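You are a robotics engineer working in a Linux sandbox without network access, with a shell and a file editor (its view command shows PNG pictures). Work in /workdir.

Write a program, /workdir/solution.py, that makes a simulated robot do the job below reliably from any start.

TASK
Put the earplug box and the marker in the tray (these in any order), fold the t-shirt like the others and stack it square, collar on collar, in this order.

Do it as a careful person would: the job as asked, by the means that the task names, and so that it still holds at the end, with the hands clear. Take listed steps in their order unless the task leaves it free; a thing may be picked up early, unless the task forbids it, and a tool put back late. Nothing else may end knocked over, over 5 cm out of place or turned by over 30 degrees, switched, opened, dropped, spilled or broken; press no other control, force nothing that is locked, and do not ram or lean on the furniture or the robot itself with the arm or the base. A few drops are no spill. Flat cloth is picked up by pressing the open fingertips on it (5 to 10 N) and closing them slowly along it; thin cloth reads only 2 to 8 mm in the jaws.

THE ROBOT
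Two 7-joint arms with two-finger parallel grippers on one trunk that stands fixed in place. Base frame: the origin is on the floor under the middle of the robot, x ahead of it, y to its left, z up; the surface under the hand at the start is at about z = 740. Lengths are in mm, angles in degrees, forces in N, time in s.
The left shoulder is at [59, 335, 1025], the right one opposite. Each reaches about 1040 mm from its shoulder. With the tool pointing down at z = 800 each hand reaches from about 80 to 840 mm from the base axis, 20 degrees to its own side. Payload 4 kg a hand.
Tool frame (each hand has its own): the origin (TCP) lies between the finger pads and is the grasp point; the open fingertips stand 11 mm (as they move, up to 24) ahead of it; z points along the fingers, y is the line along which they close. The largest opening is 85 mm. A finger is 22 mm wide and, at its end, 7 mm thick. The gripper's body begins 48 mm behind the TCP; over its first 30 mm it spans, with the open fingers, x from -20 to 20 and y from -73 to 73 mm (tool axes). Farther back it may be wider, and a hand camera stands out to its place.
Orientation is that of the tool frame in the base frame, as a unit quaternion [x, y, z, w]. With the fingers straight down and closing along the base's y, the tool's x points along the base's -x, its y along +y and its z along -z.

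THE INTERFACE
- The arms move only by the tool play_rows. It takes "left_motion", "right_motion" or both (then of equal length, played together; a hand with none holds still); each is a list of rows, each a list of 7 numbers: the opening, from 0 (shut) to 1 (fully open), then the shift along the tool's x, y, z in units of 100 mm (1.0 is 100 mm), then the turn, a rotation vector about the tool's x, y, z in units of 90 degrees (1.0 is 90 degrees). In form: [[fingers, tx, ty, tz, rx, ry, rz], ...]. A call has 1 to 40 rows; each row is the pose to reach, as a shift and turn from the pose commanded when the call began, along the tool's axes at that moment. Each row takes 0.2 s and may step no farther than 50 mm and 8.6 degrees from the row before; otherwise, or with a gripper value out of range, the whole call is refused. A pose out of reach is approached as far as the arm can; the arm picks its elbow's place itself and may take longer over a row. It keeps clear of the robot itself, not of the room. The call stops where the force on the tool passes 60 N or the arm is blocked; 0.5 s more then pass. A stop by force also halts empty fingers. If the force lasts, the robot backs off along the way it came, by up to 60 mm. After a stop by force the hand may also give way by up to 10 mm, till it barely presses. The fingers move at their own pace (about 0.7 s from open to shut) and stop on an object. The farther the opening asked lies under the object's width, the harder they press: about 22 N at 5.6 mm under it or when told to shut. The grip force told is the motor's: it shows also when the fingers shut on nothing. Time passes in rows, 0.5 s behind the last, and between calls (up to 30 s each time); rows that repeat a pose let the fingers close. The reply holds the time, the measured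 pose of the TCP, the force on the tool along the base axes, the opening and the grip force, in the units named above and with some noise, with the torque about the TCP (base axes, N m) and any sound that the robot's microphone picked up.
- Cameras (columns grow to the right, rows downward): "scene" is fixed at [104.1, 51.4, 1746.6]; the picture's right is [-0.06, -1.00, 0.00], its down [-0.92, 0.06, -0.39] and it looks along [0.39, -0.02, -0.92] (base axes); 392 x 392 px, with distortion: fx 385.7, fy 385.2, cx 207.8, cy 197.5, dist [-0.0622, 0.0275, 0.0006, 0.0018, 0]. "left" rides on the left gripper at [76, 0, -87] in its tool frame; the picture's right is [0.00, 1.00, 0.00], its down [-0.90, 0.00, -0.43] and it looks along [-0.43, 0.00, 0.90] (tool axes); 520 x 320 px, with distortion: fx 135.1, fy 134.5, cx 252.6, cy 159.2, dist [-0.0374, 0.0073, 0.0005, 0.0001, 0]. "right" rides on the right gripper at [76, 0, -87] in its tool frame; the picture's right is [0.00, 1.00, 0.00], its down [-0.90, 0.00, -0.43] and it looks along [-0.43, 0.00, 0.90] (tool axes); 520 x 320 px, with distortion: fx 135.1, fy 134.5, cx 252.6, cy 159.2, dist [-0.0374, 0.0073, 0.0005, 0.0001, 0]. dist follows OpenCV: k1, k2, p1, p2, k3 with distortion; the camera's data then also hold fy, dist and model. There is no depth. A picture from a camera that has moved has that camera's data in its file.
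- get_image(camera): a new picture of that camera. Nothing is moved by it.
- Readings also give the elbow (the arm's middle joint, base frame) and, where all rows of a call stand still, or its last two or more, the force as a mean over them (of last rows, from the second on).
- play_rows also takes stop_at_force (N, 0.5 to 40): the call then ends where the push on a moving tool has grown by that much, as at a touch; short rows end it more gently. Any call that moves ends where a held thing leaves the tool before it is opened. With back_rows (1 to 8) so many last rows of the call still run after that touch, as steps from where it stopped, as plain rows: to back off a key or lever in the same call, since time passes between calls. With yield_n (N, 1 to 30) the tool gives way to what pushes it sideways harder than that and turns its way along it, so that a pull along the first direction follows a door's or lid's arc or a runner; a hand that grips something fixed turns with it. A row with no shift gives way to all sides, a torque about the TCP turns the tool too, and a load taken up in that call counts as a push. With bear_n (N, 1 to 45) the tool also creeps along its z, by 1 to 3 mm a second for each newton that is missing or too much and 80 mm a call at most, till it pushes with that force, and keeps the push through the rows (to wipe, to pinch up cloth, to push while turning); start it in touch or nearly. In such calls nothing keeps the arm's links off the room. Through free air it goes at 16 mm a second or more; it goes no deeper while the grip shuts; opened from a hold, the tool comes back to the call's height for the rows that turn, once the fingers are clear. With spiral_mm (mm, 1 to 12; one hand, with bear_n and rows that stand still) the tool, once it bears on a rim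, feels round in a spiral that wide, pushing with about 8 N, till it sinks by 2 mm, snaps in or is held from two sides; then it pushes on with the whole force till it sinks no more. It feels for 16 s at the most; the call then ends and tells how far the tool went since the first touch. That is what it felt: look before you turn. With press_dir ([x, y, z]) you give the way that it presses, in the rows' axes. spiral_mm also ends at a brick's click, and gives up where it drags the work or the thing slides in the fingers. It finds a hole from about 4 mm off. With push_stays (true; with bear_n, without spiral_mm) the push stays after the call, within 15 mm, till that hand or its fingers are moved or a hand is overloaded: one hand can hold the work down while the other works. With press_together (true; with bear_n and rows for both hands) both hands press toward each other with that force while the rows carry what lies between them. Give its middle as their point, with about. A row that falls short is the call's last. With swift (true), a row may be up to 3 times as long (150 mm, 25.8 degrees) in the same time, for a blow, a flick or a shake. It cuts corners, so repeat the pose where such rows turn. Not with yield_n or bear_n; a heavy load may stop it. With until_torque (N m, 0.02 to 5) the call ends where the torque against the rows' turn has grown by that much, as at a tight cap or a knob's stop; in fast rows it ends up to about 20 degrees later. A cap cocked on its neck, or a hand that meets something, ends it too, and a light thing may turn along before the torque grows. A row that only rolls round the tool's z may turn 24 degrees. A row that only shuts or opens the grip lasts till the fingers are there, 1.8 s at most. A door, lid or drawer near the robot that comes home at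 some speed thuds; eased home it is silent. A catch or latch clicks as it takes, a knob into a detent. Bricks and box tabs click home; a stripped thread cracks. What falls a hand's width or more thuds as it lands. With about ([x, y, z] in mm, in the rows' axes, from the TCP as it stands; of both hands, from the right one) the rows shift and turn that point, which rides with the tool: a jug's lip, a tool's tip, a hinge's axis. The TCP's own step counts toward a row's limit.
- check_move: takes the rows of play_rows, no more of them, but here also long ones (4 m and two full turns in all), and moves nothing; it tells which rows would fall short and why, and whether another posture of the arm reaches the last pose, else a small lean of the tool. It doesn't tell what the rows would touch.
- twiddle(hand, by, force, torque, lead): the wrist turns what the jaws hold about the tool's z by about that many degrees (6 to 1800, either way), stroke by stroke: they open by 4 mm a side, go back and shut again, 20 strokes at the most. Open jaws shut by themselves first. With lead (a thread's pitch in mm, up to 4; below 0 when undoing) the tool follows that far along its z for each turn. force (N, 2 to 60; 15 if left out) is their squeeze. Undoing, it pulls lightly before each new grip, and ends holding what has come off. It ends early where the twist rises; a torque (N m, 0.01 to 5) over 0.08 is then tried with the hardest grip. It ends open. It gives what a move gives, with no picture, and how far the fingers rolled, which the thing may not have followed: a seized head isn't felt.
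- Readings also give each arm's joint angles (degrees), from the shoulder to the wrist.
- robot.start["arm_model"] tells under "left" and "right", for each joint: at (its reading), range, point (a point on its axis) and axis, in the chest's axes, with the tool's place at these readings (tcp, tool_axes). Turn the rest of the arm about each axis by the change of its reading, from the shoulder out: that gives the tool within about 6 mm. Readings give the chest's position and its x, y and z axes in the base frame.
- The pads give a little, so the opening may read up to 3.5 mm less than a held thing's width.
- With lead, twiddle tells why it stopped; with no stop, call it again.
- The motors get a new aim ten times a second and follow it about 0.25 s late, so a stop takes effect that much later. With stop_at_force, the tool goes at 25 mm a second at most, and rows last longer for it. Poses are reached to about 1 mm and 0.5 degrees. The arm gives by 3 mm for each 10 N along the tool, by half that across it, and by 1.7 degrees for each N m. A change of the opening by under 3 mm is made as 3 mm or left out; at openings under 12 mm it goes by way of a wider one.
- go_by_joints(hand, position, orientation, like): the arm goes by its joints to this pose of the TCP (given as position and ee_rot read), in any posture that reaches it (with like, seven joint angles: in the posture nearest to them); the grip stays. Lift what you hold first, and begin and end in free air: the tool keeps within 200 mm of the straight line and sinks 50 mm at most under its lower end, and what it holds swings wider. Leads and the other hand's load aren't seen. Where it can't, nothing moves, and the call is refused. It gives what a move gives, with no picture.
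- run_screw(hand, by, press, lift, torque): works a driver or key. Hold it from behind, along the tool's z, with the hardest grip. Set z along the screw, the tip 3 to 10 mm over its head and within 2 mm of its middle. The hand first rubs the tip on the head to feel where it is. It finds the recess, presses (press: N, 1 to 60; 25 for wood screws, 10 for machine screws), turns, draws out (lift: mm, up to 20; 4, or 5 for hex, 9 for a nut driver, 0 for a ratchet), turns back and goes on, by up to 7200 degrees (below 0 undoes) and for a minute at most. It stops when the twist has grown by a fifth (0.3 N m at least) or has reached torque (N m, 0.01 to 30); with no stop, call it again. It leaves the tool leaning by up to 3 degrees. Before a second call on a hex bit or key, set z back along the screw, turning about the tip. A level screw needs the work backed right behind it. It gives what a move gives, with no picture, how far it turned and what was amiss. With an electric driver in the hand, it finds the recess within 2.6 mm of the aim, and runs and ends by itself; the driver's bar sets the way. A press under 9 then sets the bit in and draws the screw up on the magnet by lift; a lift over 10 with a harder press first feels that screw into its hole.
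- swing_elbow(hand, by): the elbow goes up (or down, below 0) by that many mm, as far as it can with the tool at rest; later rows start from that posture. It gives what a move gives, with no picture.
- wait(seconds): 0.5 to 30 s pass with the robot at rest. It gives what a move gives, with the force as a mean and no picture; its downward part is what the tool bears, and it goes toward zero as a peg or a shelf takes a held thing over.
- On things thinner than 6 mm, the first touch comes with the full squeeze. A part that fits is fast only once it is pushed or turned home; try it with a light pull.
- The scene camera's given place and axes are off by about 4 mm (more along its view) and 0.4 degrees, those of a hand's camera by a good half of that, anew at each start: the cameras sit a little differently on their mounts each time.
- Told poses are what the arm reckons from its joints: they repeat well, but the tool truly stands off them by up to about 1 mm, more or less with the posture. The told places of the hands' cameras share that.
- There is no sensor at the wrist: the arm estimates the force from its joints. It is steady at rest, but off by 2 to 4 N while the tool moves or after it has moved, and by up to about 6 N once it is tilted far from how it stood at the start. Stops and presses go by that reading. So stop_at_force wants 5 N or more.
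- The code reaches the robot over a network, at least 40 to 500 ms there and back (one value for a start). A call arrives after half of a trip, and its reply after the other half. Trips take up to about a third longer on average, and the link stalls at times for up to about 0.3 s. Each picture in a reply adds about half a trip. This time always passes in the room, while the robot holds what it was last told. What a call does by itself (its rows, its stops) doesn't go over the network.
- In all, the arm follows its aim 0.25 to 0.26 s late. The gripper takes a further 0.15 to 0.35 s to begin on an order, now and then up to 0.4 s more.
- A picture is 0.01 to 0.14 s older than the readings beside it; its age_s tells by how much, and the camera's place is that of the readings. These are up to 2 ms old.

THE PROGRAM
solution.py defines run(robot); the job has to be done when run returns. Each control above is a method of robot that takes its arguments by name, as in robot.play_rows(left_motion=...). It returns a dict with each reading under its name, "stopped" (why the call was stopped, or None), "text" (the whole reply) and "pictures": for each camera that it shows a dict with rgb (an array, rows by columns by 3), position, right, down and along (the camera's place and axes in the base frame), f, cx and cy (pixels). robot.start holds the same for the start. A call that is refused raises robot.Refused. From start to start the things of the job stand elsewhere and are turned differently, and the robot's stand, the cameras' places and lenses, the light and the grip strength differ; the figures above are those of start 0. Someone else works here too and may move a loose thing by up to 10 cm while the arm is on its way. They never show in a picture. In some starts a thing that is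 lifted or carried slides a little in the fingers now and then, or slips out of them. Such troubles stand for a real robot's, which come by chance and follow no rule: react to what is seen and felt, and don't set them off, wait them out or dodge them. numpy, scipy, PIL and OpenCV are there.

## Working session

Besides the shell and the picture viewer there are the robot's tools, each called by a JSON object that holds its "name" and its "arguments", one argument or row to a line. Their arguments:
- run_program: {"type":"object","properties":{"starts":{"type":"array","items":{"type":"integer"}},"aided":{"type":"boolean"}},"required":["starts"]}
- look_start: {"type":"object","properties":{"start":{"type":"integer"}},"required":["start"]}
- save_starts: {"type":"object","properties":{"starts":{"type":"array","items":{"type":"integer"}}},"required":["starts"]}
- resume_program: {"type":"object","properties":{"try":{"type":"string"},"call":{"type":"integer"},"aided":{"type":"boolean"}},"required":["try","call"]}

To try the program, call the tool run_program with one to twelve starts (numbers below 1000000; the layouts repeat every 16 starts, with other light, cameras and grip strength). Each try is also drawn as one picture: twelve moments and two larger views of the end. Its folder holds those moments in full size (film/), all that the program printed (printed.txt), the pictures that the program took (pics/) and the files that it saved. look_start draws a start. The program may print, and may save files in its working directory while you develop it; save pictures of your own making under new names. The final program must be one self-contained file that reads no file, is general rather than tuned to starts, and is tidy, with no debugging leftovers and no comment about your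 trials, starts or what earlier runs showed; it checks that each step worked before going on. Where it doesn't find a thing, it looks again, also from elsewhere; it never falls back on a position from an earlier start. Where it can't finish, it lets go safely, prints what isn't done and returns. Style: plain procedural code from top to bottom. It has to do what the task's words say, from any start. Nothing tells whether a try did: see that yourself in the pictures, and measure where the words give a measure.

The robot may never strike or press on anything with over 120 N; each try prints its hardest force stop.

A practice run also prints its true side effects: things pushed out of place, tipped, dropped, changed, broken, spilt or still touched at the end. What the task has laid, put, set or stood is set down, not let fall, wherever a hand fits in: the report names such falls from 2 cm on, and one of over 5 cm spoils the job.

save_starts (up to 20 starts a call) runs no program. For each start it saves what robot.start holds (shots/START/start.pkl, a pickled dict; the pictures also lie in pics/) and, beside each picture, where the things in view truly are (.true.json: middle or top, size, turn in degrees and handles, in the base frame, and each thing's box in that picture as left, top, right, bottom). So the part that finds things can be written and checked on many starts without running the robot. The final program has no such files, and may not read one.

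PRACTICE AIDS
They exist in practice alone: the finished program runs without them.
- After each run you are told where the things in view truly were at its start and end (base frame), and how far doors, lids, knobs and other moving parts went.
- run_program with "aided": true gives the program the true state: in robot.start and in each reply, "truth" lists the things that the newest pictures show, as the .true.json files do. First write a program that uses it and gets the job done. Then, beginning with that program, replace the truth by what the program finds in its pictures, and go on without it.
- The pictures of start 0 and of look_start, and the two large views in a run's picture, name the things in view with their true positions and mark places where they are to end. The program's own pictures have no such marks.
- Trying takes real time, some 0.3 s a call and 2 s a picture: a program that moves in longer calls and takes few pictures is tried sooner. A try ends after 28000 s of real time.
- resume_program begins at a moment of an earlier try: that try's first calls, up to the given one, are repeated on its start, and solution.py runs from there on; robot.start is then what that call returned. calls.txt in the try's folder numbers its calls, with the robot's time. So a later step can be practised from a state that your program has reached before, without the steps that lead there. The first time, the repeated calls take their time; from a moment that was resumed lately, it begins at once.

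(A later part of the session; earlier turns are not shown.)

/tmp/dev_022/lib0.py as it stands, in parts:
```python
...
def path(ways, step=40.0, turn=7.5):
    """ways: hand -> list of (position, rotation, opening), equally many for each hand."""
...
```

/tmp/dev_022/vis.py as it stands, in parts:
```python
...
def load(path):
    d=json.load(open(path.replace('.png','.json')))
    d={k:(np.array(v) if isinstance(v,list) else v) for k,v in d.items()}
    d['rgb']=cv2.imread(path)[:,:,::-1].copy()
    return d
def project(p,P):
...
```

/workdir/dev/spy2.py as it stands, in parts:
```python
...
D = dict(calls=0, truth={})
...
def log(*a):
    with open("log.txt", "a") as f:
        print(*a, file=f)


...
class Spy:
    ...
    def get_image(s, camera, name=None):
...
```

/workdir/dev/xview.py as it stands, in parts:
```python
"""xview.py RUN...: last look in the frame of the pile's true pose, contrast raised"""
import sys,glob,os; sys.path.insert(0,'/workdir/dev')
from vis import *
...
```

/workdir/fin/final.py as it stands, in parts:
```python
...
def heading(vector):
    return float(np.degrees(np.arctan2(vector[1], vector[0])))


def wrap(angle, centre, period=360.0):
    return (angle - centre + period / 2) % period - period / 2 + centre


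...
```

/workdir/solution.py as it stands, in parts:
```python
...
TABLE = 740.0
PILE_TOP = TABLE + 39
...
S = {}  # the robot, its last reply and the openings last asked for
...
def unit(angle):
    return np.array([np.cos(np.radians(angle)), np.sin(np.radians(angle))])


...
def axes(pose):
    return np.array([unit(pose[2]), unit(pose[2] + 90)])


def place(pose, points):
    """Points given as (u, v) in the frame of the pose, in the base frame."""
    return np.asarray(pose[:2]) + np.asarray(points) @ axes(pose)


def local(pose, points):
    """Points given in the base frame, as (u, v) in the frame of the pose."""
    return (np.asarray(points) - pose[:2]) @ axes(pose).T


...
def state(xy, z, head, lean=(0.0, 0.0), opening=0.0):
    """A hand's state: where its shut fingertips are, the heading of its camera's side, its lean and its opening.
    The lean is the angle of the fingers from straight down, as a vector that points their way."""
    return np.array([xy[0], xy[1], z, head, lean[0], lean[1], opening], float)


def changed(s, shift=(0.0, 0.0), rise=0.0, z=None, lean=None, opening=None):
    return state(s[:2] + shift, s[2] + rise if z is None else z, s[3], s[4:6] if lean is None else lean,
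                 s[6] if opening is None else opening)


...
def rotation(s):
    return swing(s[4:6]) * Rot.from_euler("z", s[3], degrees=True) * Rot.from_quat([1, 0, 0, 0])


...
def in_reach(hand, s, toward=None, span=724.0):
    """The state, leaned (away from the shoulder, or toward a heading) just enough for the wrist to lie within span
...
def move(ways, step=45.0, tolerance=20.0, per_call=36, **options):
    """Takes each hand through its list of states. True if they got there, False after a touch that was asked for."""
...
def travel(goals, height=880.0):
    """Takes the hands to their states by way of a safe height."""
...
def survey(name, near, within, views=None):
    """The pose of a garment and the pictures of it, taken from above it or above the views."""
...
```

View /tmp/s2.png

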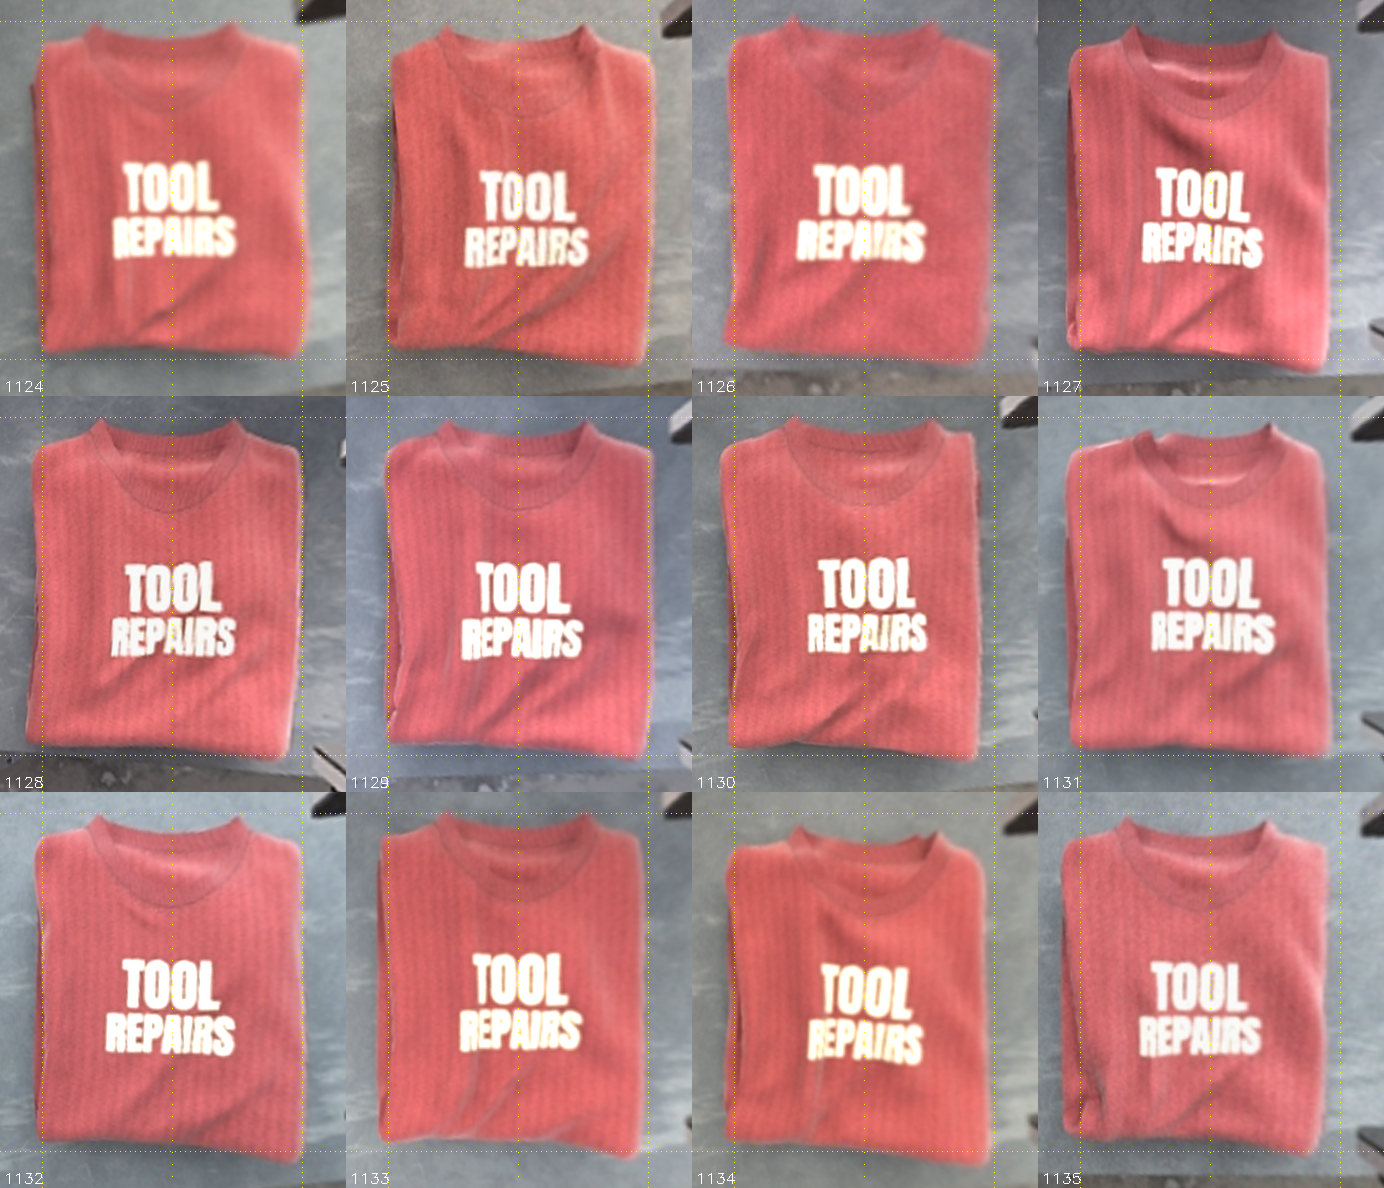

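```bash
cd /workdir && python3 - <<'E'
import glob,json,os,numpy as np
for run in ('036',):
  for d in sorted(glob.glob(f'runs/{run}_*')):
    out=[];prev=None
    for f in sorted(glob.glob(d+'/p[0-9]*_survey*.json'))[-3:]:
        T=json.load(open(f))['truth']
        s=T['red t-shirt'];p=T['folded red t-shirt']
        a=np.radians(p['yaw']+90); R=np.array([[np.cos(a),np.sin(a)],[-np.sin(a),np.cos(a)]])
        L=lambda q:(np.array(q)[...,:2]-p['centre'][:2])@R.T
        cur=(np.array(p['centre'][:2]),L(s['centre']),L(s['corners'])[:,1],p['yaw'])
        if prev: out.append('push %s turn %d shift %s cv %s'%(np.round(cur[0]-prev[0]),cur[3]-prev[3],np.round(cur[1]-prev[1]),np.round(cur[2]-prev[2])))
        else: out.append('left %s'%np.round(cur[2][[0,3]]))
        prev=cur
    print(d[-3:],' | '.join(out))
E
sed -n 1,45p runs/037_start1131/calls.txt | cut -c1-200
```

```text
511 left [137. 154.] | push [  36. -275.] turn -2 shift [ 1. -4.] cv [-4. -6. -3. -3.] | push [  5. -92.] turn -2 shift [ 0. -0.] cv [-1. -1.  1.  1.]
512 left [133. 138.] | push [  35. -273.] turn 0 shift [  2. -10.] cv [-12. -12.  -8.  -9.] | push [  8. -89.] turn 1 shift [-0.  0.] cv [ 2.  2. -2. -3.]
513 left [153. 147.] | push [  14. -255.] turn 1 shift [ 1. -2.] cv [-1.  0. -3. -4.] | push [ 10. -89.] turn 0 shift [-1.  0.] cv [-2. -3.  2.  2.]
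514 left [148. 143.] | push [  39. -213.] turn -2 shift [ 0. -5.] cv [-7. -5. -5. -6.] | push [ 21. -87.] turn 2 shift [-1. -2.] cv [-1. -2.  6. -1.]
515 left [138. 149.] | push [  48. -260.] turn 0 shift [ 0. -5.] cv [-5. -5. -4. -5.] | push [ 22. -88.] turn 0 shift [-0. -1.] cv [ -2. -10.  -0.   0.]
516 left [152. 145.] | push [  27. -218.] turn -1 shift [-2. -5.] cv [-305.   -4.  289.    2.] | push [ 12. -94.] turn 1 shift [-0. -1.] cv [ 298.   -2. -293.   -7.]
517 left [154. 155.] | push [  11. -257.] turn 0 shift [-3. -9.] cv [-10.  -9.  -8.  -8.] | push [  1. -91.] turn -2 shift [ 0. -2.] cv [-2. -3. -1. -1.]
518 left [130. 140.] | push [  26. -219.] turn 0 shift [-2. -5.] cv [-7. -7. -5. -6.] | push [ 15. -88.] turn 1 shift [-1. -5.] cv [-2. -2. -5. -5.]
519 left [126. 145.] | push [  27. -236.] turn 0 shift [-2. -9.] cv [ -9.  -9.  -9. -10.] | push [ 13. -89.] turn 0 shift [-0. -1.] cv [-1. -1. -2. -2.]
520 left [160. 161.] | push [  18. -221.] turn -7 shift [0. 0.] cv [ 2.  1. -2. -3.] | push [ 32. -83.] turn 7 shift [-1. -1.] cv [-1. -1. -0. -1.]
521 left [127. 145.] | push [  36. -236.] turn 3 shift [-0. -3.] cv [-3. -5. -1. -2.] | push [  6. -89.] turn -3 shift [0. 0.] cv [ 2.  2. -2. -3.]
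522 left [142. 141.] | push [  10. -248.] turn 0 shift [-1. -7.] cv [-7. -8. -6. -7.] | push [  3. -91.] turn 0 shift [0. 0.] cv [ 1.  0. -2. -2.]
1 2.2 s play_rows
2 3.5 s play_rows
3 3.7 s get_image
4 7.0 s play_rows
5 8.1 s play_rows
6 8.3 s get_image
7 9.5 s play_rows
8 12.1 s play_rows
9 13.4 s play_rows
10 14.8 s play_rows
11 16.9 s play_rows
12 17.1 s get_image
13 18.6 s play_rows
14 20.9 s play_rows
15 22.0 s play_rows
16 23.5 s play_rows
17 26.1 s play_rows
18 26.3 s get_image
19 31.5 s play_rows
20 33.1 s play_rows
21 33.3 s get_image
22 34.7 s play_rows
23 37.1 s play_rows
24 38.7 s play_rows
25 40.0 s play_rows
26 42.7 s play_rows
27 42.9 s get_image
28 44.5 s play_rows
29 46.7 s play_rows
30 48.0 s play_rows
31 49.6 s play_rows
32 51.7 s play_rows
33 53.8 s swing_elbow
34 54.0 s get_image
35 60.2 s play_rows
36 63.5 s play_rows
37 63.7 s get_image
38 66.5 s play_rows
39 66.7 s get_image
40 70.7 s play_rows
41 72.7 s play_rows
42 73.0 s get_image
43 73.3 s get_image
44 74.9 s play_rows
45 78.2 s play_rows
```

```bash
cd /workdir && cat dev/build2.sh dev/spy2.py; tail -40 dev/x_flip.py; tail -32 runs/037_start1125/calls.txt; ls runs/037_start1125/pics | tail -10
```

```text
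#!/bin/bash
cd /workdir; cat fin/final.py dev/spy2.py dev/$1.py > solution.py
python3 - <<'G'
import glob,pickle
fp={int(d.split('/')[1]):[float(a) for a in pickle.load(open(d,'rb'))['left_position']] for d in glob.glob('shots/*/start.pkl') if int(d.split('/')[1])>=344}
s=open('solution.py').read().replace('#FP#',repr(fp)); open('solution.py','w').write(s)
G


# ================================================================ development only
import time, json, inspect, traceback
FP = #FP#
D = dict(calls=0, truth={})
np.set_printoptions(precision=1, suppress=True)


def log(*a):
    with open("log.txt", "a") as f:
        print(*a, file=f)


def caller():
    return "/".join(f.function for f in inspect.stack(0)[2:10][::-1] if f.function not in ("move", "look", "ask", "order", "play", "look_down", "breaking_rows", "run", "real_run", "do_job", "<module>", "carry", "<dictcomp>", "<listcomp>", "wrapped") and f.filename == inspect.stack(0)[0].filename)


class Spy:
    def __init__(s, robot):
        s.r, s.start, s.Refused = robot, robot.start, robot.Refused

    def play_rows(s, **k):
        t = time.time()
        r = s.r.play_rows(**k)
        D["calls"] += 1
        keep, S["last"] = S["last"], r
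        hands = [h for h in HANDS if h + "_motion" in k]
        log("#%d %s t=%.0f real %.0f n=%d" % (D["calls"], caller(), r["time_s"], time.time() - t, len(k[hands[0] + "_motion"])), r["stopped"] or "", *["| %s %s F%s w%.1f e%s" % (h[0], np.round(now(h)[:6]).astype(int).tolist(), np.round(r[h + "_wrist_force"]).astype(int).tolist(), r[h + "_gripper_width"], np.round(r[h + "_elbow"]).astype(int).tolist()) for h in hands])
        S["last"] = keep
        for ln in r["text"].split("\n"):
            if not ln.startswith(("time_s", "left_", "right_", "chest", "left joints", "right joints", "stopped", "truth")) and ln.strip():
                log("     !!", ln[:300], r["left_joint angles"], r["right_joint angles"])
        return r

    def wait(s, **k):
        log("   wait")
        return s.r.wait(**k)

    def swing_elbow(s, **k):
        r = s.r.swing_elbow(**k)
        D["calls"] += 1
        log("#%d swing" % D["calls"], k)
        return r

    def go_by_joints(s, **k):
        r = s.r.go_by_joints(**k)
        D["calls"] += 1
        log("#%d joints" % D["calls"], r["left_joint angles"])
        return r

    def get_image(s, camera, name=None):
        r = s.r.get_image(camera=camera)
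        D["calls"] += 1
        name = "p%03d_%s_%s" % (D["calls"], name or caller().split("/")[-1], camera)
        p = r["pictures"][camera]
        cv2.imwrite(name + ".png", p["rgb"][:, :, ::-1])
        for t in r.get("truth", []):
            D["truth"][t["name"] if t["name"] != "folded red t-shirt" or t["centre"][2] > 760 else "lower"] = t
        json.dump({**{k: (v.tolist() if isinstance(v, np.ndarray) else v) for k, v in p.items() if k != "rgb"}, "opening": S["last"].get(camera + "_gripper_width", 0), "truth": D["truth"]}, open(name + ".json", "w"))
        t = D["truth"].get("red t-shirt")
        log("#%d %s" % (D["calls"], name), *(("top", t["top_z"], "neck", t["neck"][:2]) if t else ()))
        return r


def spy_on(name, show):
    real = globals()[name]

    def wrapped(*a, **k):
        out = real(*a, **k)
        log("  ", *show(out, *a))
        return out
    globals()[name] = wrapped


spy_on("locate", lambda out, pictures, name, *a: ("locate", name, None if out is None else out.round(1).tolist(), "-"))
spy_on("caught", lambda out, hand, pinch, first: ("NOTE pinch", hand[0], pinch.bite, width(hand), "" if out else "MISS"))
spy_on("between_sides", lambda out, pictures, pose, low, *a: ("NOTE packet", round(low), round(2 * out[1])))
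spy_on("lies_square", lambda out, *a: ("NOTE square", out))
real_run = run


def run(robot):
    which = min(FP, key=lambda i: np.linalg.norm(np.array(FP[i]) - robot.start["left_position"]))
    variant = VARIANTS.get(which, {}) if np.linalg.norm(np.array(FP[which]) - robot.start["left_position"]) < 0.6 else {}
    g = globals()
    g.update(variant)
    log("start", which, str(variant)[:300])
    side, packet = [(0, WAIST), (673, HALF), (700, 75), (NECK, 30)], [(-185, HALF), (158, HALF), (185, 75), (165, 30)]
    for name, outline in (("shirt with one side folded", garment(side, OPEN_SIDE)), ("shirt with both sides folded", garment(side, side)), ("folded shirt", garment(packet, packet))):
        MODELS[name] = MODELS[name]._replace(outline=outline)
    t = time.time()
    try:
        real_run(Spy(robot))
    except Exception:
        log(traceback.format_exc())
        print("crash")
    log("wall", time.time() - t)


                snap("%s%d" % ("c" if waypoints is crossing else "l", k))
        else:
            move(ways, 30)
    v, pull = axes(pile)[1], np.clip(collar_lag(pile), 0, 32)
    log("   pull", pull)
    ends = {hand: changed(ways[hand][-1], share * pull * v) for hand, share in zip(HANDS, X["share"])}
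    move({hand: [changed(s, rise=4), s] for hand, s in ends.items()}, 12)
    release({"right": ends["right"]}, v, stroke=70, opening=32, rise=BRUSH)
    move({"right": [state((680, -620), 950, 0, opening=85)]})
    if X["snap"]:
        snap("r")
    upright = changed(ends["left"], lean=(0, 0))
    move({"left": [upright]})
    release({"left": upright}, v, stroke=70, opening=32, rise=BRUSH)
    park_left()


def usual(length, first, hanging):
    lifting = [(15, TABLE + 60, 18, 0), (60, TABLE + 0.8 * length, 24, 10), (50, hanging + 45, 30, 15)]
    crossing = [(first, hanging + 45, 76, 25), (first, hanging, 76, 25)]
    laying = [(first + 55, hanging - 20, 76, 25), ((first + LAST) / 2, PILE_TOP + length / 2 + 15, 55, 15),
              (LAST - 35, PILE_TOP + 40, 30, 5), (LAST, PILE_TOP + 12, 30, 5)]
    return lifting, crossing, laying


X = dict(near=32, far=95, du=(-3, 3), dv=(3, -3), dz=(0, 0), share=(0.5, 1.0), path=usual, snap=False)
VARIANTS = {}


def do_job(undone):
    S["opening"].update(left=85, right=85)
    picture = dict(S["last"]["pictures"]["right"], opening=85)
    pile = locate([picture], "pile", now("right")[:2], 150)
    log("X", {k: v for k, v in X.items() if k != "path"})
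    turn_onto_pile(np.array([565.0, pile[1] + 350]), pile)
    survey("pile with the shirt", pile[:2], 150)
    if X["snap"]:
        snap("end", ("scene",))


126 288.5 s play_rows
127 288.7 s get_image
128 292.4 s play_rows
129 297.8 s play_rows
130 299.2 s play_rows
131 301.1 s play_rows
132 303.5 s play_rows
133 303.8 s get_image
134 305.1 s play_rows
135 306.6 s play_rows
136 309.1 s play_rows
137 311.9 s play_rows
138 313.7 s play_rows
139 315.2 s play_rows
140 317.7 s play_rows
141 321.1 s play_rows
142 324.9 s play_rows
143 325.1 s get_image
144 327.8 s play_rows
145 329.0 s play_rows
146 332.2 s play_rows
147 337.2 s play_rows
148 339.1 s play_rows
149 341.6 s play_rows
150 341.8 s get_image
151 344.7 s play_rows
152 345.9 s play_rows
153 349.1 s play_rows
154 351.7 s play_rows
155 353.5 s play_rows
156 356.2 s play_rows
157 356.5 s get_image
159_right.json
159_right.png
166_right.json
166_right.png
177_right.json
177_right.png
185_right.json
185_right.png
193_right.json
193_right.png
```

```bash
cd /workdir && cat > dev/x_push.py <<'E'


# ---- push experiments (resume at the look after the flip)
VARIANTS = {}
STEP, PARTS, SIDEVIEW = 16, 1, True


def offsets(tag):
    S["robot"].get_image("right", name=tag)
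    s, p = D["truth"]["red t-shirt"], D["truth"]["folded red t-shirt"]
    pose = np.r_[p["centre"][:2], p["yaw"] + 90]
    log("NOTE", tag, "pile", pose, "lower", D["truth"].get("lower", {}).get("centre"), "mid", local(pose, s["centre"][:2]).round(), "neck", local(pose, s["neck"][:2]).round(),
        "corners", local(pose, np.array(s["corners"])[:, :2]).round().tolist(), "top", s["top_z"])
    return pose


def push_pile(pose, goal):
    along, across = local(pose, goal[:2])
    side = -np.sign(across)
    states = []
    for p in np.linspace(pose, goal, int(np.hypot(along, across) / (STEP - 1)) + 2):
        v = axes(p)[1]
        spot = place(p, (-145 * along / abs(across), side * 150 - 3))
        s, tilt = state(spot, TABLE + 7, p[2] + side * 91 - 1, -20 * (side > 0) * v, 85), 0
        for _ in range(3):
            tip = changed(s, (side * (11 / np.cos(tilt) - 7) - 35 * np.tan(tilt) * (side < 0)) * v)
            tip = in_reach("right", tip, p[2] - 77 if side < 0 else None, 712)
            tilt = np.radians(np.linalg.norm(tip[4:6]))
        uneven = 46 * abs(rotation(tip).apply([0, 1, 0])[2])
        states.append(changed(tip, z=TABLE + 5 + 11 * np.sin(tilt) - 12 * np.cos(tilt) + uneven))
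    start = changed(states[0], (32 if side > 0 else -14) * axes(pose)[1])
    travel({"right": changed(start, z=PILE_TOP + 60)})
    move({"right": [changed(start, z=PILE_TOP + 20)]}, step=20)
    move({"right": [start]}, stop_at_force=10)
    offsets("down")
    move({"right": states[:2]}, step=STEP)
    offsets("touch")
    S["robot"].get_image("scene", name="touch")
    for part in np.array_split(np.array(states[2:]), PARTS):
        move({"right": list(part)}, step=STEP)
        offsets("pushed")
    back = changed(states[-1], side * 25 * axes(goal)[1])
    move({"right": [back, changed(back, z=880)]})


def do_job(undone):
    S["opening"].update(left=85, right=85)
    pile = offsets("begin")
    if SIDEVIEW:
        for k, (uv, head) in enumerate((((-60, 300), -90), ((0, -300), 90))):
            toward = unit(pile[2] + head)
            travel({"right": state(place(pile, uv), 860, 99 if head > 0 else 90, 0 * toward, opening=85)}, 900)
            S["robot"].get_image("right", name="side%d" % k)
    push_pile(pile, np.array([606, -640, 3.0]))
    survey("pile with the shirt", (606, -640), 150)
    offsets("end")
E
bash dev/build2.sh x_push && python3 -c "import ast;ast.parse(open('solution.py').read())"
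```

```text
(no output)
```

{"name": "resume_program", "arguments": {
  "try": "037_start1125",
  "call": 143,
  "aided": true
}}

```text
start 1125: the program ran to its end; ended at 354 s after 18 calls; force stops 0; side effects: ws pile was pushed out of place; picture: runs/038_start1125/film.png
truly, at the start (base frame, mm): earplug box middle [333.0, 60.0, 751.0], turned -85.0 degrees; tray inside top [381.0, 263.0, 744.0], turned -70.0 degrees; marker middle [452.0, 113.0, 749.0], turned -32.0 degrees; red t-shirt middle [694.0, -223.0, 742.0], its own corners (two of the hem, then the upper outer ends) [[370.0, -526.0, 742.0], [292.0, -35.0, 742.0], [817.0, 163.0, 741.0], [930.0, -552.0, 741.0]], the middle of its top edge [1003.0, -174.0, 742.0], 100% lying open; tray middle [381.0, 263.0, 755.0], turned -70.0 degrees
truly, at the end (base frame, mm): earplug box middle [387.0, 248.0, 755.0], turned 20.0 degrees; tray inside top [381.0, 263.0, 744.0], turned -70.0 degrees; marker middle [376.0, 281.0, 753.0], turned -160.0 degrees; red t-shirt middle [589.0, -653.0, 791.0], its own corners (two of the hem, then the upper outer ends) [[740.0, -611.0, 795.0], [710.0, -665.0, 784.0], [665.0, -739.0, 795.0], [653.0, -708.0, 806.0]], the middle of its top edge [772.0, -632.0, 782.0], 29% lying open; tray middle [381.0, 263.0, 755.0], turned -70.0 degrees; folded red t-shirt middle [604.0, -632.0, 769.0], turned -88.0 degrees; folded red t-shirt middle [610.0, -636.0, 750.0], turned -89.0 degrees
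Not done: the earplug box and the marker are not in the tray; the t-shirt is not folded; the t-shirt is not square on the pile.
```

```bash
cd /workdir && cp fin/final.py solution.py; cat runs/038_start1125/log.txt | cut -c1-260; python3 - <<'E'
import cv2,glob,numpy as np
fs=sorted(glob.glob('runs/038_start1125/p0*.png'))
print(fs)
ims=[cv2.resize(cv2.imread(f),(780,480),interpolation=cv2.INTER_CUBIC) for f in fs if 'scene' not in f][1:7]
cv2.imwrite('/tmp/s.png',np.vstack([np.hstack(ims[i:i+2]) for i in range(0,6,2)]))
E
```

```text
start 502 {}
#1 p001_begin_right top 817.0 neck [764.0, -362.0]
NOTE begin pile [ 594. -374.    3.] lower [599.0, -382.0, 750.0] mid [-14. -10.] neck [170.   3.] corners [[-162.0, 139.0], [-181.0, -128.0], [155.0, -145.0], [145.0, 139.0]] top 817.0
#2 travel t=329 real 5 n=10  | r [519, -77, 860, 90, 0, 0] F[0, -1, 0] w85.3 e[374, -333, 1305]
#3 p003_side0_right top 817.0 neck [764.0, -362.0]
#4 travel t=333 real 4 n=16  | r [610, -675, 863, 99, 0, 0] F[1, 0, 0] w85.3 e[303, -618, 1213]
#5 p005_side1_right top 817.0 neck [764.0, -362.0]
#6 push_pile/travel t=337 real 5 n=13  | r [585, -190, 836, 93, 1, -20] F[0, 0, -1] w85.3 e[406, -309, 1264]
#7 push_pile t=338 real 1 n=2  | r [585, -191, 799, 93, 1, -20] F[0, -1, -1] w85.3 e[415, -308, 1249]
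#8 push_pile t=341 real 3 n=2  | r [586, -190, 738, 93, 1, -20] F[0, 1, 0] w85.3 e[434, -301, 1215]
#9 p009_down_right top 817.0 neck [764.0, -362.0]
NOTE down pile [ 594. -374.    3.] lower [599.0, -382.0, 750.0] mid [-14. -10.] neck [170.   3.] corners [[-162.0, 139.0], [-181.0, -128.0], [155.0, -145.0], [145.0, 139.0]] top 817.0
#10 push_pile t=343 real 5 n=4  | r [587, -237, 738, 93, 1, -20] F[0, 1, -1] w85.3 e[429, -335, 1227]
#11 p011_touch_right top 817.0 neck [763.0, -369.0]
NOTE touch pile [ 594. -380.    3.] lower [599.0, -383.0, 750.0] mid [-15. -10.] neck [169.   2.] corners [[-162.0, 140.0], [-182.0, -128.0], [154.0, -145.0], [145.0, 138.0]] top 817.0
#12 p012_touch_scene top 817.0 neck [763.0, -369.0]
#13 push_pile t=348 real 36 n=17  | r [599, -489, 737, 93, 1, -20] F[0, 1, 0] w85.3 e[378, -498, 1244]
#14 p014_pushed_right top 817.0 neck [772.0, -632.0]
NOTE pushed pile [ 604. -632.    2.] lower [610.0, -636.0, 750.0] mid [-16. -20.] neck [168.  -6.] corners [[-166.0, 127.0], [-182.0, -140.0], [154.0, -154.0], [142.0, 129.0]] top 817.0
#15 push_pile t=350 real 3 n=5  | r [597, -462, 880, 93, 1, -20] F[0, 0, 0] w85.3 e[328, -474, 1316]
#16 survey/travel t=353 real 2 n=8  | r [606, -640, 1040, 99, 1, 0] F[-1, -1, 0] w85.3 e[318, -552, 1273]
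#17 p017_survey_right top 817.0 neck [772.0, -632.0]
   locate pile with the shirt [602.5, -644.2, 2.1] -
#18 p018_end_right top 817.0 neck [772.0, -632.0]
NOTE end pile [ 604. -632.    2.] lower [610.0, -636.0, 750.0] mid [-16. -20.] neck [168.  -6.] corners [[-166.0, 127.0], [-182.0, -140.0], [154.0, -154.0], [142.0, 129.0]] top 817.0
wall 83.97969579696655
['runs/038_start1125/p001_begin_right.png', 'runs/038_start1125/p003_side0_right.png', 'runs/038_start1125/p005_side1_right.png', 'runs/038_start1125/p009_down_right.png', 'runs/038_start1125/p011_touch_right.png', 'runs/038_start1125/p012_touch_scene.png', 'runs/038_start1125/p014_pushed_right.png', 'runs/038_start1125/p017_survey_right.png', 'runs/038_start1125/p018_end_right.png']
```

View /tmp/s.png

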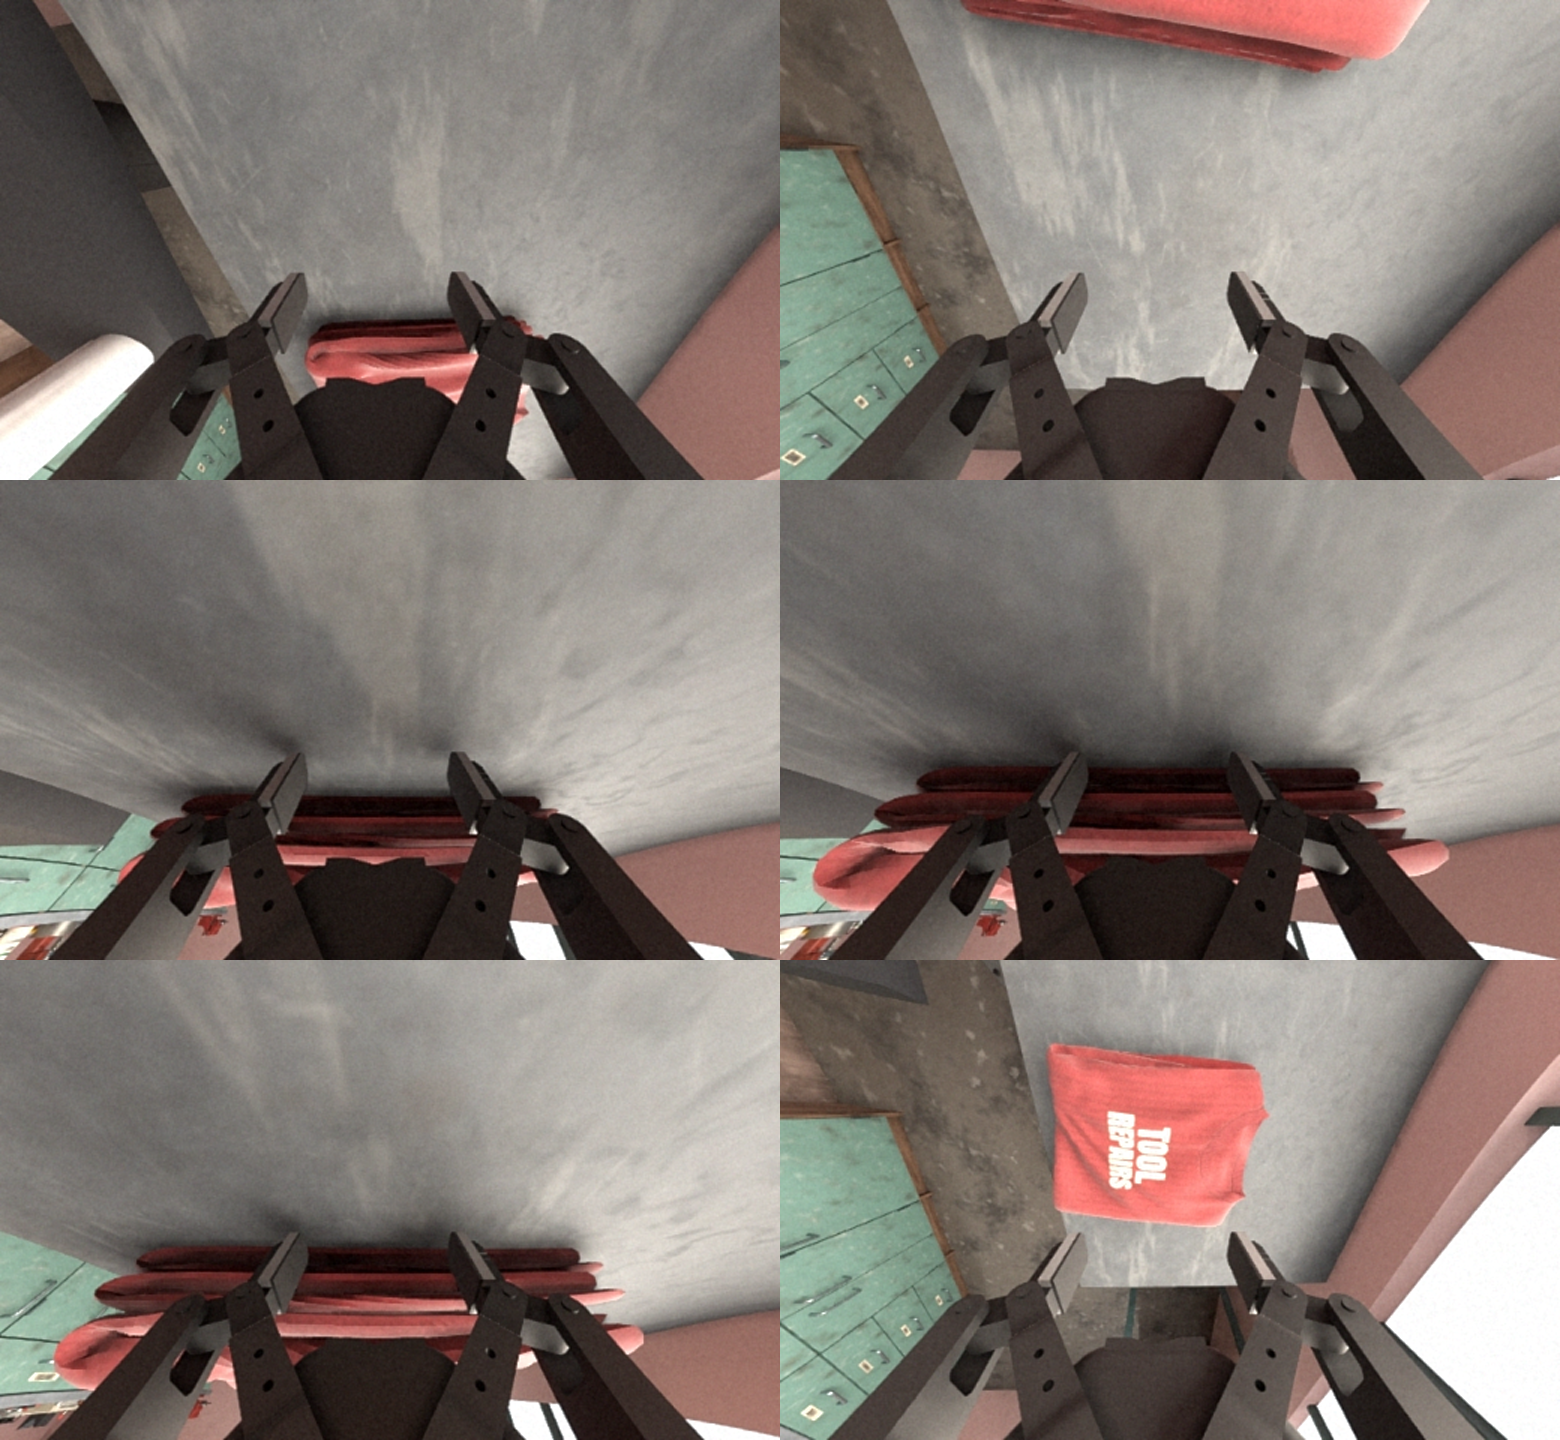

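```bash
cd /workdir && sed -i 's/^STEP, PARTS, SIDEVIEW = .*/STEP, PARTS, SIDEVIEW = 8, 1, False/' dev/x_push.py && bash dev/build2.sh x_push
```

```text
(no output)
```

{"name": "resume_program", "arguments": {
  "try": "037_start1125",
  "call": 143,
  "aided": true
}}

```text
start 1125: the program ran to its end; ended at 351 s after 15 calls; force stops 0; side effects: ws pile was pushed out of place; picture: runs/039_start1125/film.png
truly, at the start (base frame, mm): earplug box middle [333.0, 60.0, 751.0], turned -85.0 degrees; tray inside top [381.0, 263.0, 744.0], turned -70.0 degrees; marker middle [452.0, 113.0, 749.0], turned -32.0 degrees; red t-shirt middle [694.0, -223.0, 742.0], its own corners (two of the hem, then the upper outer ends) [[370.0, -526.0, 742.0], [292.0, -35.0, 742.0], [817.0, 163.0, 741.0], [930.0, -552.0, 741.0]], the middle of its top edge [1003.0, -174.0, 742.0], 100% lying open; tray middle [381.0, 263.0, 755.0], turned -70.0 degrees
truly, at the end (base frame, mm): earplug box middle [387.0, 248.0, 755.0], turned 20.0 degrees; tray inside top [381.0, 263.0, 744.0], turned -70.0 degrees; marker middle [376.0, 281.0, 753.0], turned -160.0 degrees; red t-shirt middle [589.0, -660.0, 790.0], its own corners (two of the hem, then the upper outer ends) [[740.0, -619.0, 795.0], [709.0, -674.0, 784.0], [663.0, -747.0, 794.0], [652.0, -716.0, 805.0]], the middle of its top edge [772.0, -641.0, 782.0], 28% lying open; tray middle [381.0, 263.0, 755.0], turned -70.0 degrees; folded red t-shirt middle [603.0, -631.0, 769.0], turned -88.0 degrees; folded red t-shirt middle [608.0, -634.0, 750.0], turned -89.0 degrees
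Not done: the earplug box and the marker are not in the tray; the t-shirt is not folded; the t-shirt is not square on the pile.
```

```bash
cd /workdir && grep NOTE $(ls -d runs/0*_start1125 | tail -1)/log.txt | cut -c1-200; sed -i 's/^STEP, PARTS, SIDEVIEW = .*/STEP, PARTS, SIDEVIEW = 32, 1, False/' dev/x_push.py && bash dev/build2.sh x_push
```

```text
NOTE begin pile [ 594. -374.    3.] lower None mid [-14. -10.] neck [170.   3.] corners [[-162.0, 139.0], [-181.0, -128.0], [155.0, -145.0], [145.0, 139.0]] top 817.0
NOTE down pile [ 594. -374.    3.] lower [599.0, -382.0, 750.0] mid [-14. -10.] neck [170.   3.] corners [[-162.0, 139.0], [-181.0, -128.0], [155.0, -145.0], [145.0, 139.0]] top 817.0
NOTE touch pile [ 594. -374.    3.] lower [599.0, -382.0, 750.0] mid [-14. -10.] neck [170.   3.] corners [[-162.0, 139.0], [-181.0, -128.0], [155.0, -145.0], [145.0, 139.0]] top 817.0
NOTE pushed pile [ 603. -631.    2.] lower [608.0, -634.0, 749.0] mid [-15. -29.] neck [169. -16.] corners [[-164.0, 120.0], [-183.0, -148.0], [152.0, -163.0], [143.0, 119.0]] top 815.0
NOTE end pile [ 603. -631.    2.] lower [608.0, -634.0, 749.0] mid [-15. -28.] neck [169. -16.] corners [[-164.0, 119.0], [-182.0, -148.0], [152.0, -163.0], [142.0, 120.0]] top 816.0
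```

{"name": "resume_program", "arguments": {
  "try": "037_start1125",
  "call": 143,
  "aided": true
}}

```text
start 1125: the program ran to its end; ended at 343 s after 14 calls; force stops 0; side effects: ws pile was pushed out of place; picture: runs/040_start1125/film.png
truly, at the start (base frame, mm): earplug box middle [333.0, 60.0, 751.0], turned -85.0 degrees; tray inside top [381.0, 263.0, 744.0], turned -70.0 degrees; marker middle [452.0, 113.0, 749.0], turned -32.0 degrees; red t-shirt middle [694.0, -223.0, 742.0], its own corners (two of the hem, then the upper outer ends) [[370.0, -526.0, 742.0], [292.0, -35.0, 742.0], [817.0, 163.0, 741.0], [930.0, -552.0, 741.0]], the middle of its top edge [1003.0, -174.0, 742.0], 100% lying open; tray middle [381.0, 263.0, 755.0], turned -70.0 degrees
truly, at the end (base frame, mm): earplug box middle [387.0, 248.0, 755.0], turned 20.0 degrees; tray inside top [381.0, 263.0, 744.0], turned -70.0 degrees; marker middle [376.0, 281.0, 753.0], turned -160.0 degrees; red t-shirt middle [600.0, -651.0, 791.0], its own corners (two of the hem, then the upper outer ends) [[749.0, -602.0, 795.0], [721.0, -659.0, 784.0], [679.0, -734.0, 795.0], [666.0, -703.0, 805.0]], the middle of its top edge [782.0, -622.0, 783.0], 29% lying open; tray middle [381.0, 263.0, 755.0], turned -70.0 degrees; folded red t-shirt middle [614.0, -635.0, 769.0], turned -85.0 degrees; folded red t-shirt middle [621.0, -633.0, 750.0], turned -85.0 degrees
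Not done: the earplug box and the marker are not in the tray; the t-shirt is not folded; the t-shirt is not square on the pile.
```

```bash
cd /workdir && grep NOTE $(ls -d runs/0*_start1125 | tail -1)/log.txt | cut -c1-200; cp fin/final.py solution.py
```

```text
NOTE begin pile [ 594. -374.    3.] lower None mid [-14. -10.] neck [170.   3.] corners [[-162.0, 139.0], [-181.0, -128.0], [155.0, -145.0], [145.0, 139.0]] top 817.0
NOTE down pile [ 594. -374.    3.] lower [599.0, -382.0, 750.0] mid [-14. -10.] neck [170.   3.] corners [[-162.0, 139.0], [-181.0, -128.0], [155.0, -145.0], [145.0, 139.0]] top 817.0
NOTE touch pile [ 594. -399.    2.] lower [600.0, -402.0, 750.0] mid [-13. -11.] neck [170.   4.] corners [[-162.0, 138.0], [-181.0, -129.0], [155.0, -144.0], [145.0, 138.0]] top 817.0
NOTE pushed pile [ 614. -635.    5.] lower [621.0, -633.0, 749.0] mid [-15. -15.] neck [168.  -2.] corners [[-164.0, 133.0], [-182.0, -133.0], [153.0, -150.0], [144.0, 133.0]] top 816.0
NOTE end pile [ 614. -635.    5.] lower [621.0, -633.0, 749.0] mid [-15. -15.] neck [168.  -2.] corners [[-164.0, 133.0], [-183.0, -133.0], [153.0, -150.0], [143.0, 133.0]] top 816.0
```

```bash
cd /workdir && cat > dev/x_pat.py <<'E'


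# ---- smoothing experiments (resume at the look after the flip)
VARIANTS = {}
MODE = "pat"


def offsets(tag):
    S["robot"].get_image("right", name=tag)
    s, p = D["truth"]["red t-shirt"], D["truth"]["folded red t-shirt"]
    pose = np.r_[p["centre"][:2], p["yaw"] + 90]
    log("NOTE", tag, "pile", pose, "mid", local(pose, s["centre"][:2]).round(), s["centre"][2], "neck", local(pose, s["neck"][:2]).round(),
        "corners", local(pose, np.array(s["corners"])[:, :2]).round().tolist(), [c[2] for c in s["corners"]], "top", s["top_z"])
    return pose


def above(pile):
    travel({"right": state(pile[:2], 1000, 99, opening=85)})
    offsets("above")


def do_job(undone):
    S["opening"].update(left=85, right=85)
    pile = offsets("begin")
    above(pile)
    if MODE == "pat":
        for uv in ((-165, -90), (-165, 90)):
            s = state(place(pile, uv), 850, pile[2], opening=60)
            travel({"right": s})
            move({"right": [changed(s, z=PILE_TOP + 4), changed(s, z=PILE_TOP + 4), s]}, 15)
            above(pile)
    else:
        for a, b, z, opening in STROKES:
            head = heading(np.subtract(b, a)) + pile[2]
            s = state(place(pile, a), z, wrap(head, 50, 180), opening=opening)
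            e = state(place(pile, b), z, wrap(head, 50, 180), opening=opening)
            travel({"right": changed(s, z=850)})
            move({"right": [s, e, changed(e, z=850)]}, 15)
            above(pile)
E
cat > dev/aview.py <<'E'
"""aview.py DIR...: the 'above' pictures in the frame of the pile's true pose"""
import sys,glob,os; sys.path.insert(0,'/workdir/dev')
from vis import *
ims=[]; s=0.9; z=795.
for run in sys.argv[1:]:
  for f in sorted(glob.glob(f'/workdir/runs/{run}_*/p*_above_right.png')):
    p=load(f); t=p['truth']['folded red t-shirt']; pose=[*t['centre'][:2],t['yaw']+90]
    U,V=np.meshgrid(np.arange(210,-225,-s),np.arange(190,-190,-s),indexing='ij'); a=np.radians(pose[2])
    X=pose[0]+U*np.cos(a)-V*np.sin(a); Y=pose[1]+U*np.sin(a)+V*np.cos(a)
    u,v=project(p,np.stack([X,Y,np.full_like(X,z)],-1))
    im=cv2.remap(p['rgb'][:,:,::-1].copy(),u.astype('f4'),v.astype('f4'),cv2.INTER_CUBIC).astype(np.float32)
    im=np.clip(im*min(2.2,200/np.percentile(im[:,:,2],70)),0,255).astype(np.uint8)
    for uu in (-186,186): im[int((210-uu)/s),::5]=(0,255,255)
    for vv in (-143,0,143): im[::5 if vv else 12,int((190-vv)/s)]=(0,255,255)
    cv2.putText(im,run+' '+os.path.basename(f)[:4],(3,im.shape[0]-5),0,.5,(255,255,255)); ims.append(im)
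while len(ims)%3: ims.append(ims[0]*0)
cv2.imwrite('/tmp/s.png',np.vstack([np.hstack(ims[r:r+3]) for r in range(0,len(ims),3)]))
E
bash dev/build2.sh x_pat
```

```text
(no output)
```

{"name": "resume_program", "arguments": {
  "try": "037_start1125",
  "call": 143,
  "aided": true
}}

```text
start 1125: the program ran to its end; ended at 350 s after 11 calls; force stops 0; side effects: ws pile was pushed out of place; picture: runs/041_start1125/film.png
truly, at the start (base frame, mm): earplug box middle [333.0, 60.0, 751.0], turned -85.0 degrees; tray inside top [381.0, 263.0, 744.0], turned -70.0 degrees; marker middle [452.0, 113.0, 749.0], turned -32.0 degrees; red t-shirt middle [694.0, -223.0, 742.0], its own corners (two of the hem, then the upper outer ends) [[370.0, -526.0, 742.0], [292.0, -35.0, 742.0], [817.0, 163.0, 741.0], [930.0, -552.0, 741.0]], the middle of its top edge [1003.0, -174.0, 742.0], 100% lying open; tray middle [381.0, 263.0, 755.0], turned -70.0 degrees
truly, at the end (base frame, mm): earplug box middle [387.0, 248.0, 755.0], turned 20.0 degrees; tray inside top [381.0, 263.0, 744.0], turned -70.0 degrees; marker middle [376.0, 281.0, 753.0], turned -160.0 degrees; red t-shirt middle [581.0, -385.0, 790.0], its own corners (two of the hem, then the upper outer ends) [[732.0, -341.0, 795.0], [702.0, -396.0, 784.0], [657.0, -470.0, 795.0], [645.0, -439.0, 806.0]], the middle of its top edge [764.0, -362.0, 782.0], 28% lying open; tray middle [381.0, 263.0, 755.0], turned -70.0 degrees; folded red t-shirt middle [594.0, -374.0, 769.0], turned -87.0 degrees
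Not done: the earplug box and the marker are not in the tray; the t-shirt is not folded; the t-shirt is not square on the pile.
```

```bash
cd /workdir && cut -c1-220 $(ls -d runs/0*_start1125 | tail -1)/log.txt | grep -v "top 8.* neck"; sed -i 's/^MODE = .*/MODE, STROKES = "stroke", [((-110, -10), (-30, 110), 787, 60), ((-100, -30), (-170, -110), 789, 60)]/' dev/x_pat.py && bash dev/build2.sh x_pat
```

```text
start 502 {}
NOTE begin pile [ 594. -374.    3.] mid [-14. -10.] 791.0 neck [170.   3.] corners [[-162.0, 139.0], [-181.0, -128.0], [155.0, -145.0], [145.0, 139.0]] [797.0, 801.0, 785.0, 788.0] top 817.0
#2 above/travel t=327 real 1 n=3  | r [594, -374, 1000, 99, 0, 0] F[0, 0, 0] w85.3 e[303, -492, 1328]
NOTE above pile [ 594. -374.    3.] mid [-14. -10.] 791.0 neck [170.   3.] corners [[-162.0, 139.0], [-181.0, -128.0], [155.0, -145.0], [145.0, 139.0]] [797.0, 801.0, 785.0, 788.0] top 817.0
#4 travel t=332 real 4 n=14  | r [433, -471, 850, 3, 0, 0] F[-1, -2, 0] w59.2 e[196, -495, 1387]
#5  t=335 real 18 n=11  | r [434, -473, 850, 3, 0, 0] F[0, -1, 0] w59.2 e[196, -494, 1387]
#6 above/travel t=338 real 3 n=14  | r [594, -373, 1000, 99, 0, 0] F[0, -1, -1] w85.3 e[304, -491, 1328]
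NOTE above pile [ 594. -374.    3.] mid [-14. -10.] 791.0 neck [170.   3.] corners [[-162.0, 139.0], [-182.0, -130.0], [155.0, -145.0], [145.0, 139.0]] [797.0, 791.0, 785.0, 788.0] top 814.0
#8 travel t=343 real 3 n=14  | r [425, -292, 850, 3, 0, 0] F[-1, -1, 1] w59.2 e[231, -411, 1401]
#9  t=346 real 15 n=11  | r [424, -293, 850, 3, 0, 0] F[0, 0, -1] w59.2 e[229, -409, 1402]
#10 above/travel t=349 real 3 n=14  | r [595, -374, 999, 99, 0, 0] F[-1, 0, 0] w85.3 e[304, -492, 1327]
NOTE above pile [ 594. -374.    3.] mid [-14. -10.] 790.0 neck [170.   3.] corners [[-161.0, 137.0], [-182.0, -129.0], [155.0, -145.0], [145.0, 139.0]] [796.0, 791.0, 785.0, 788.0] top 814.0
wall 52.7054181098938
```

{"name": "resume_program", "arguments": {
  "try": "037_start1125",
  "call": 143,
  "aided": true
}}

```text
start 1125: the program ran to its end; ended at 347 s after 11 calls; force stops 0; side effects: ws pile was pushed out of place; picture: runs/042_start1125/film.png
truly, at the start (base frame, mm): earplug box middle [333.0, 60.0, 751.0], turned -85.0 degrees; tray inside top [381.0, 263.0, 744.0], turned -70.0 degrees; marker middle [452.0, 113.0, 749.0], turned -32.0 degrees; red t-shirt middle [694.0, -223.0, 742.0], its own corners (two of the hem, then the upper outer ends) [[370.0, -526.0, 742.0], [292.0, -35.0, 742.0], [817.0, 163.0, 741.0], [930.0, -552.0, 741.0]], the middle of its top edge [1003.0, -174.0, 742.0], 100% lying open; tray middle [381.0, 263.0, 755.0], turned -70.0 degrees
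truly, at the end (base frame, mm): earplug box middle [387.0, 248.0, 755.0], turned 20.0 degrees; tray inside top [381.0, 263.0, 744.0], turned -70.0 degrees; marker middle [376.0, 281.0, 753.0], turned -160.0 degrees; red t-shirt middle [579.0, -353.0, 790.0], its own corners (two of the hem, then the upper outer ends) [[731.0, -342.0, 796.0], [676.0, -396.0, 781.0], [623.0, -463.0, 795.0], [630.0, -393.0, 792.0]], the middle of its top edge [760.0, -369.0, 783.0], 29% lying open; tray middle [381.0, 263.0, 755.0], turned -70.0 degrees; folded red t-shirt middle [594.0, -374.0, 769.0], turned -87.0 degrees
Not done: the earplug box and the marker are not in the tray; the t-shirt is not folded; the t-shirt is not square on the pile.
```

```bash
cd /workdir && cut -c1-220 $(ls -d runs/0*_start1125 | tail -1)/log.txt | grep -v "top 8.* neck"; cp fin/final.py solution.py; python3 dev/aview.py 041 042
```

```text
start 502 {}
NOTE begin pile [ 594. -374.    3.] mid [-14. -10.] 791.0 neck [170.   3.] corners [[-162.0, 139.0], [-181.0, -128.0], [155.0, -145.0], [145.0, 139.0]] [797.0, 801.0, 785.0, 788.0] top 817.0
#2 above/travel t=327 real 2 n=3  | r [594, -374, 1000, 99, 0, 0] F[0, 0, 0] w85.3 e[303, -492, 1328]
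NOTE above pile [ 594. -374.    3.] mid [-14. -10.] 791.0 neck [170.   3.] corners [[-162.0, 139.0], [-181.0, -128.0], [155.0, -145.0], [145.0, 139.0]] [797.0, 801.0, 785.0, 788.0] top 817.0
#4 travel t=330 real 3 n=7  | r [484, -389, 850, 59, 0, 0] F[0, 0, -1] w60.5 e[251, -508, 1355]
#5  t=335 real 46 n=20  | r [558, -265, 851, 59, 0, 0] F[1, -2, 0] w60.5 e[334, -439, 1325]
#6 above/travel t=337 real 8 n=7  | r [594, -374, 1000, 99, 0, 0] F[0, 1, -1] w85.3 e[302, -491, 1329]
NOTE above pile [ 594. -374.    3.] mid [ 8. 34.] 794.0 neck [176.   7.] corners [[-174.0, -51.0], [146.0, -124.0], [178.0, 132.0], [-116.0, 185.0]] [792.0, 812.0, 791.0, 754.0] top 836.0
#8 travel t=340 real 2 n=8  | r [496, -410, 850, 52, 0, 0] F[1, 0, 0] w59.5 e[252, -508, 1354]
#9  t=344 real 35 n=18  | r [430, -493, 850, 52, 0, 0] F[0, -1, 0] w59.5 e[180, -542, 1368]
#10 above/travel t=346 real 4 n=8  | r [593, -374, 1000, 99, 0, 0] F[1, 1, 0] w85.3 e[304, -493, 1326]
NOTE above pile [ 594. -374.    3.] mid [-14.  22.] 790.0 neck [166.  -4.] corners [[-206.0, -106.0], [108.0, -152.0], [174.0, 130.0], [-118.0, 187.0]] [788.0, 794.0, 783.0, 755.0] top 818.0
wall 104.71115040779114
```

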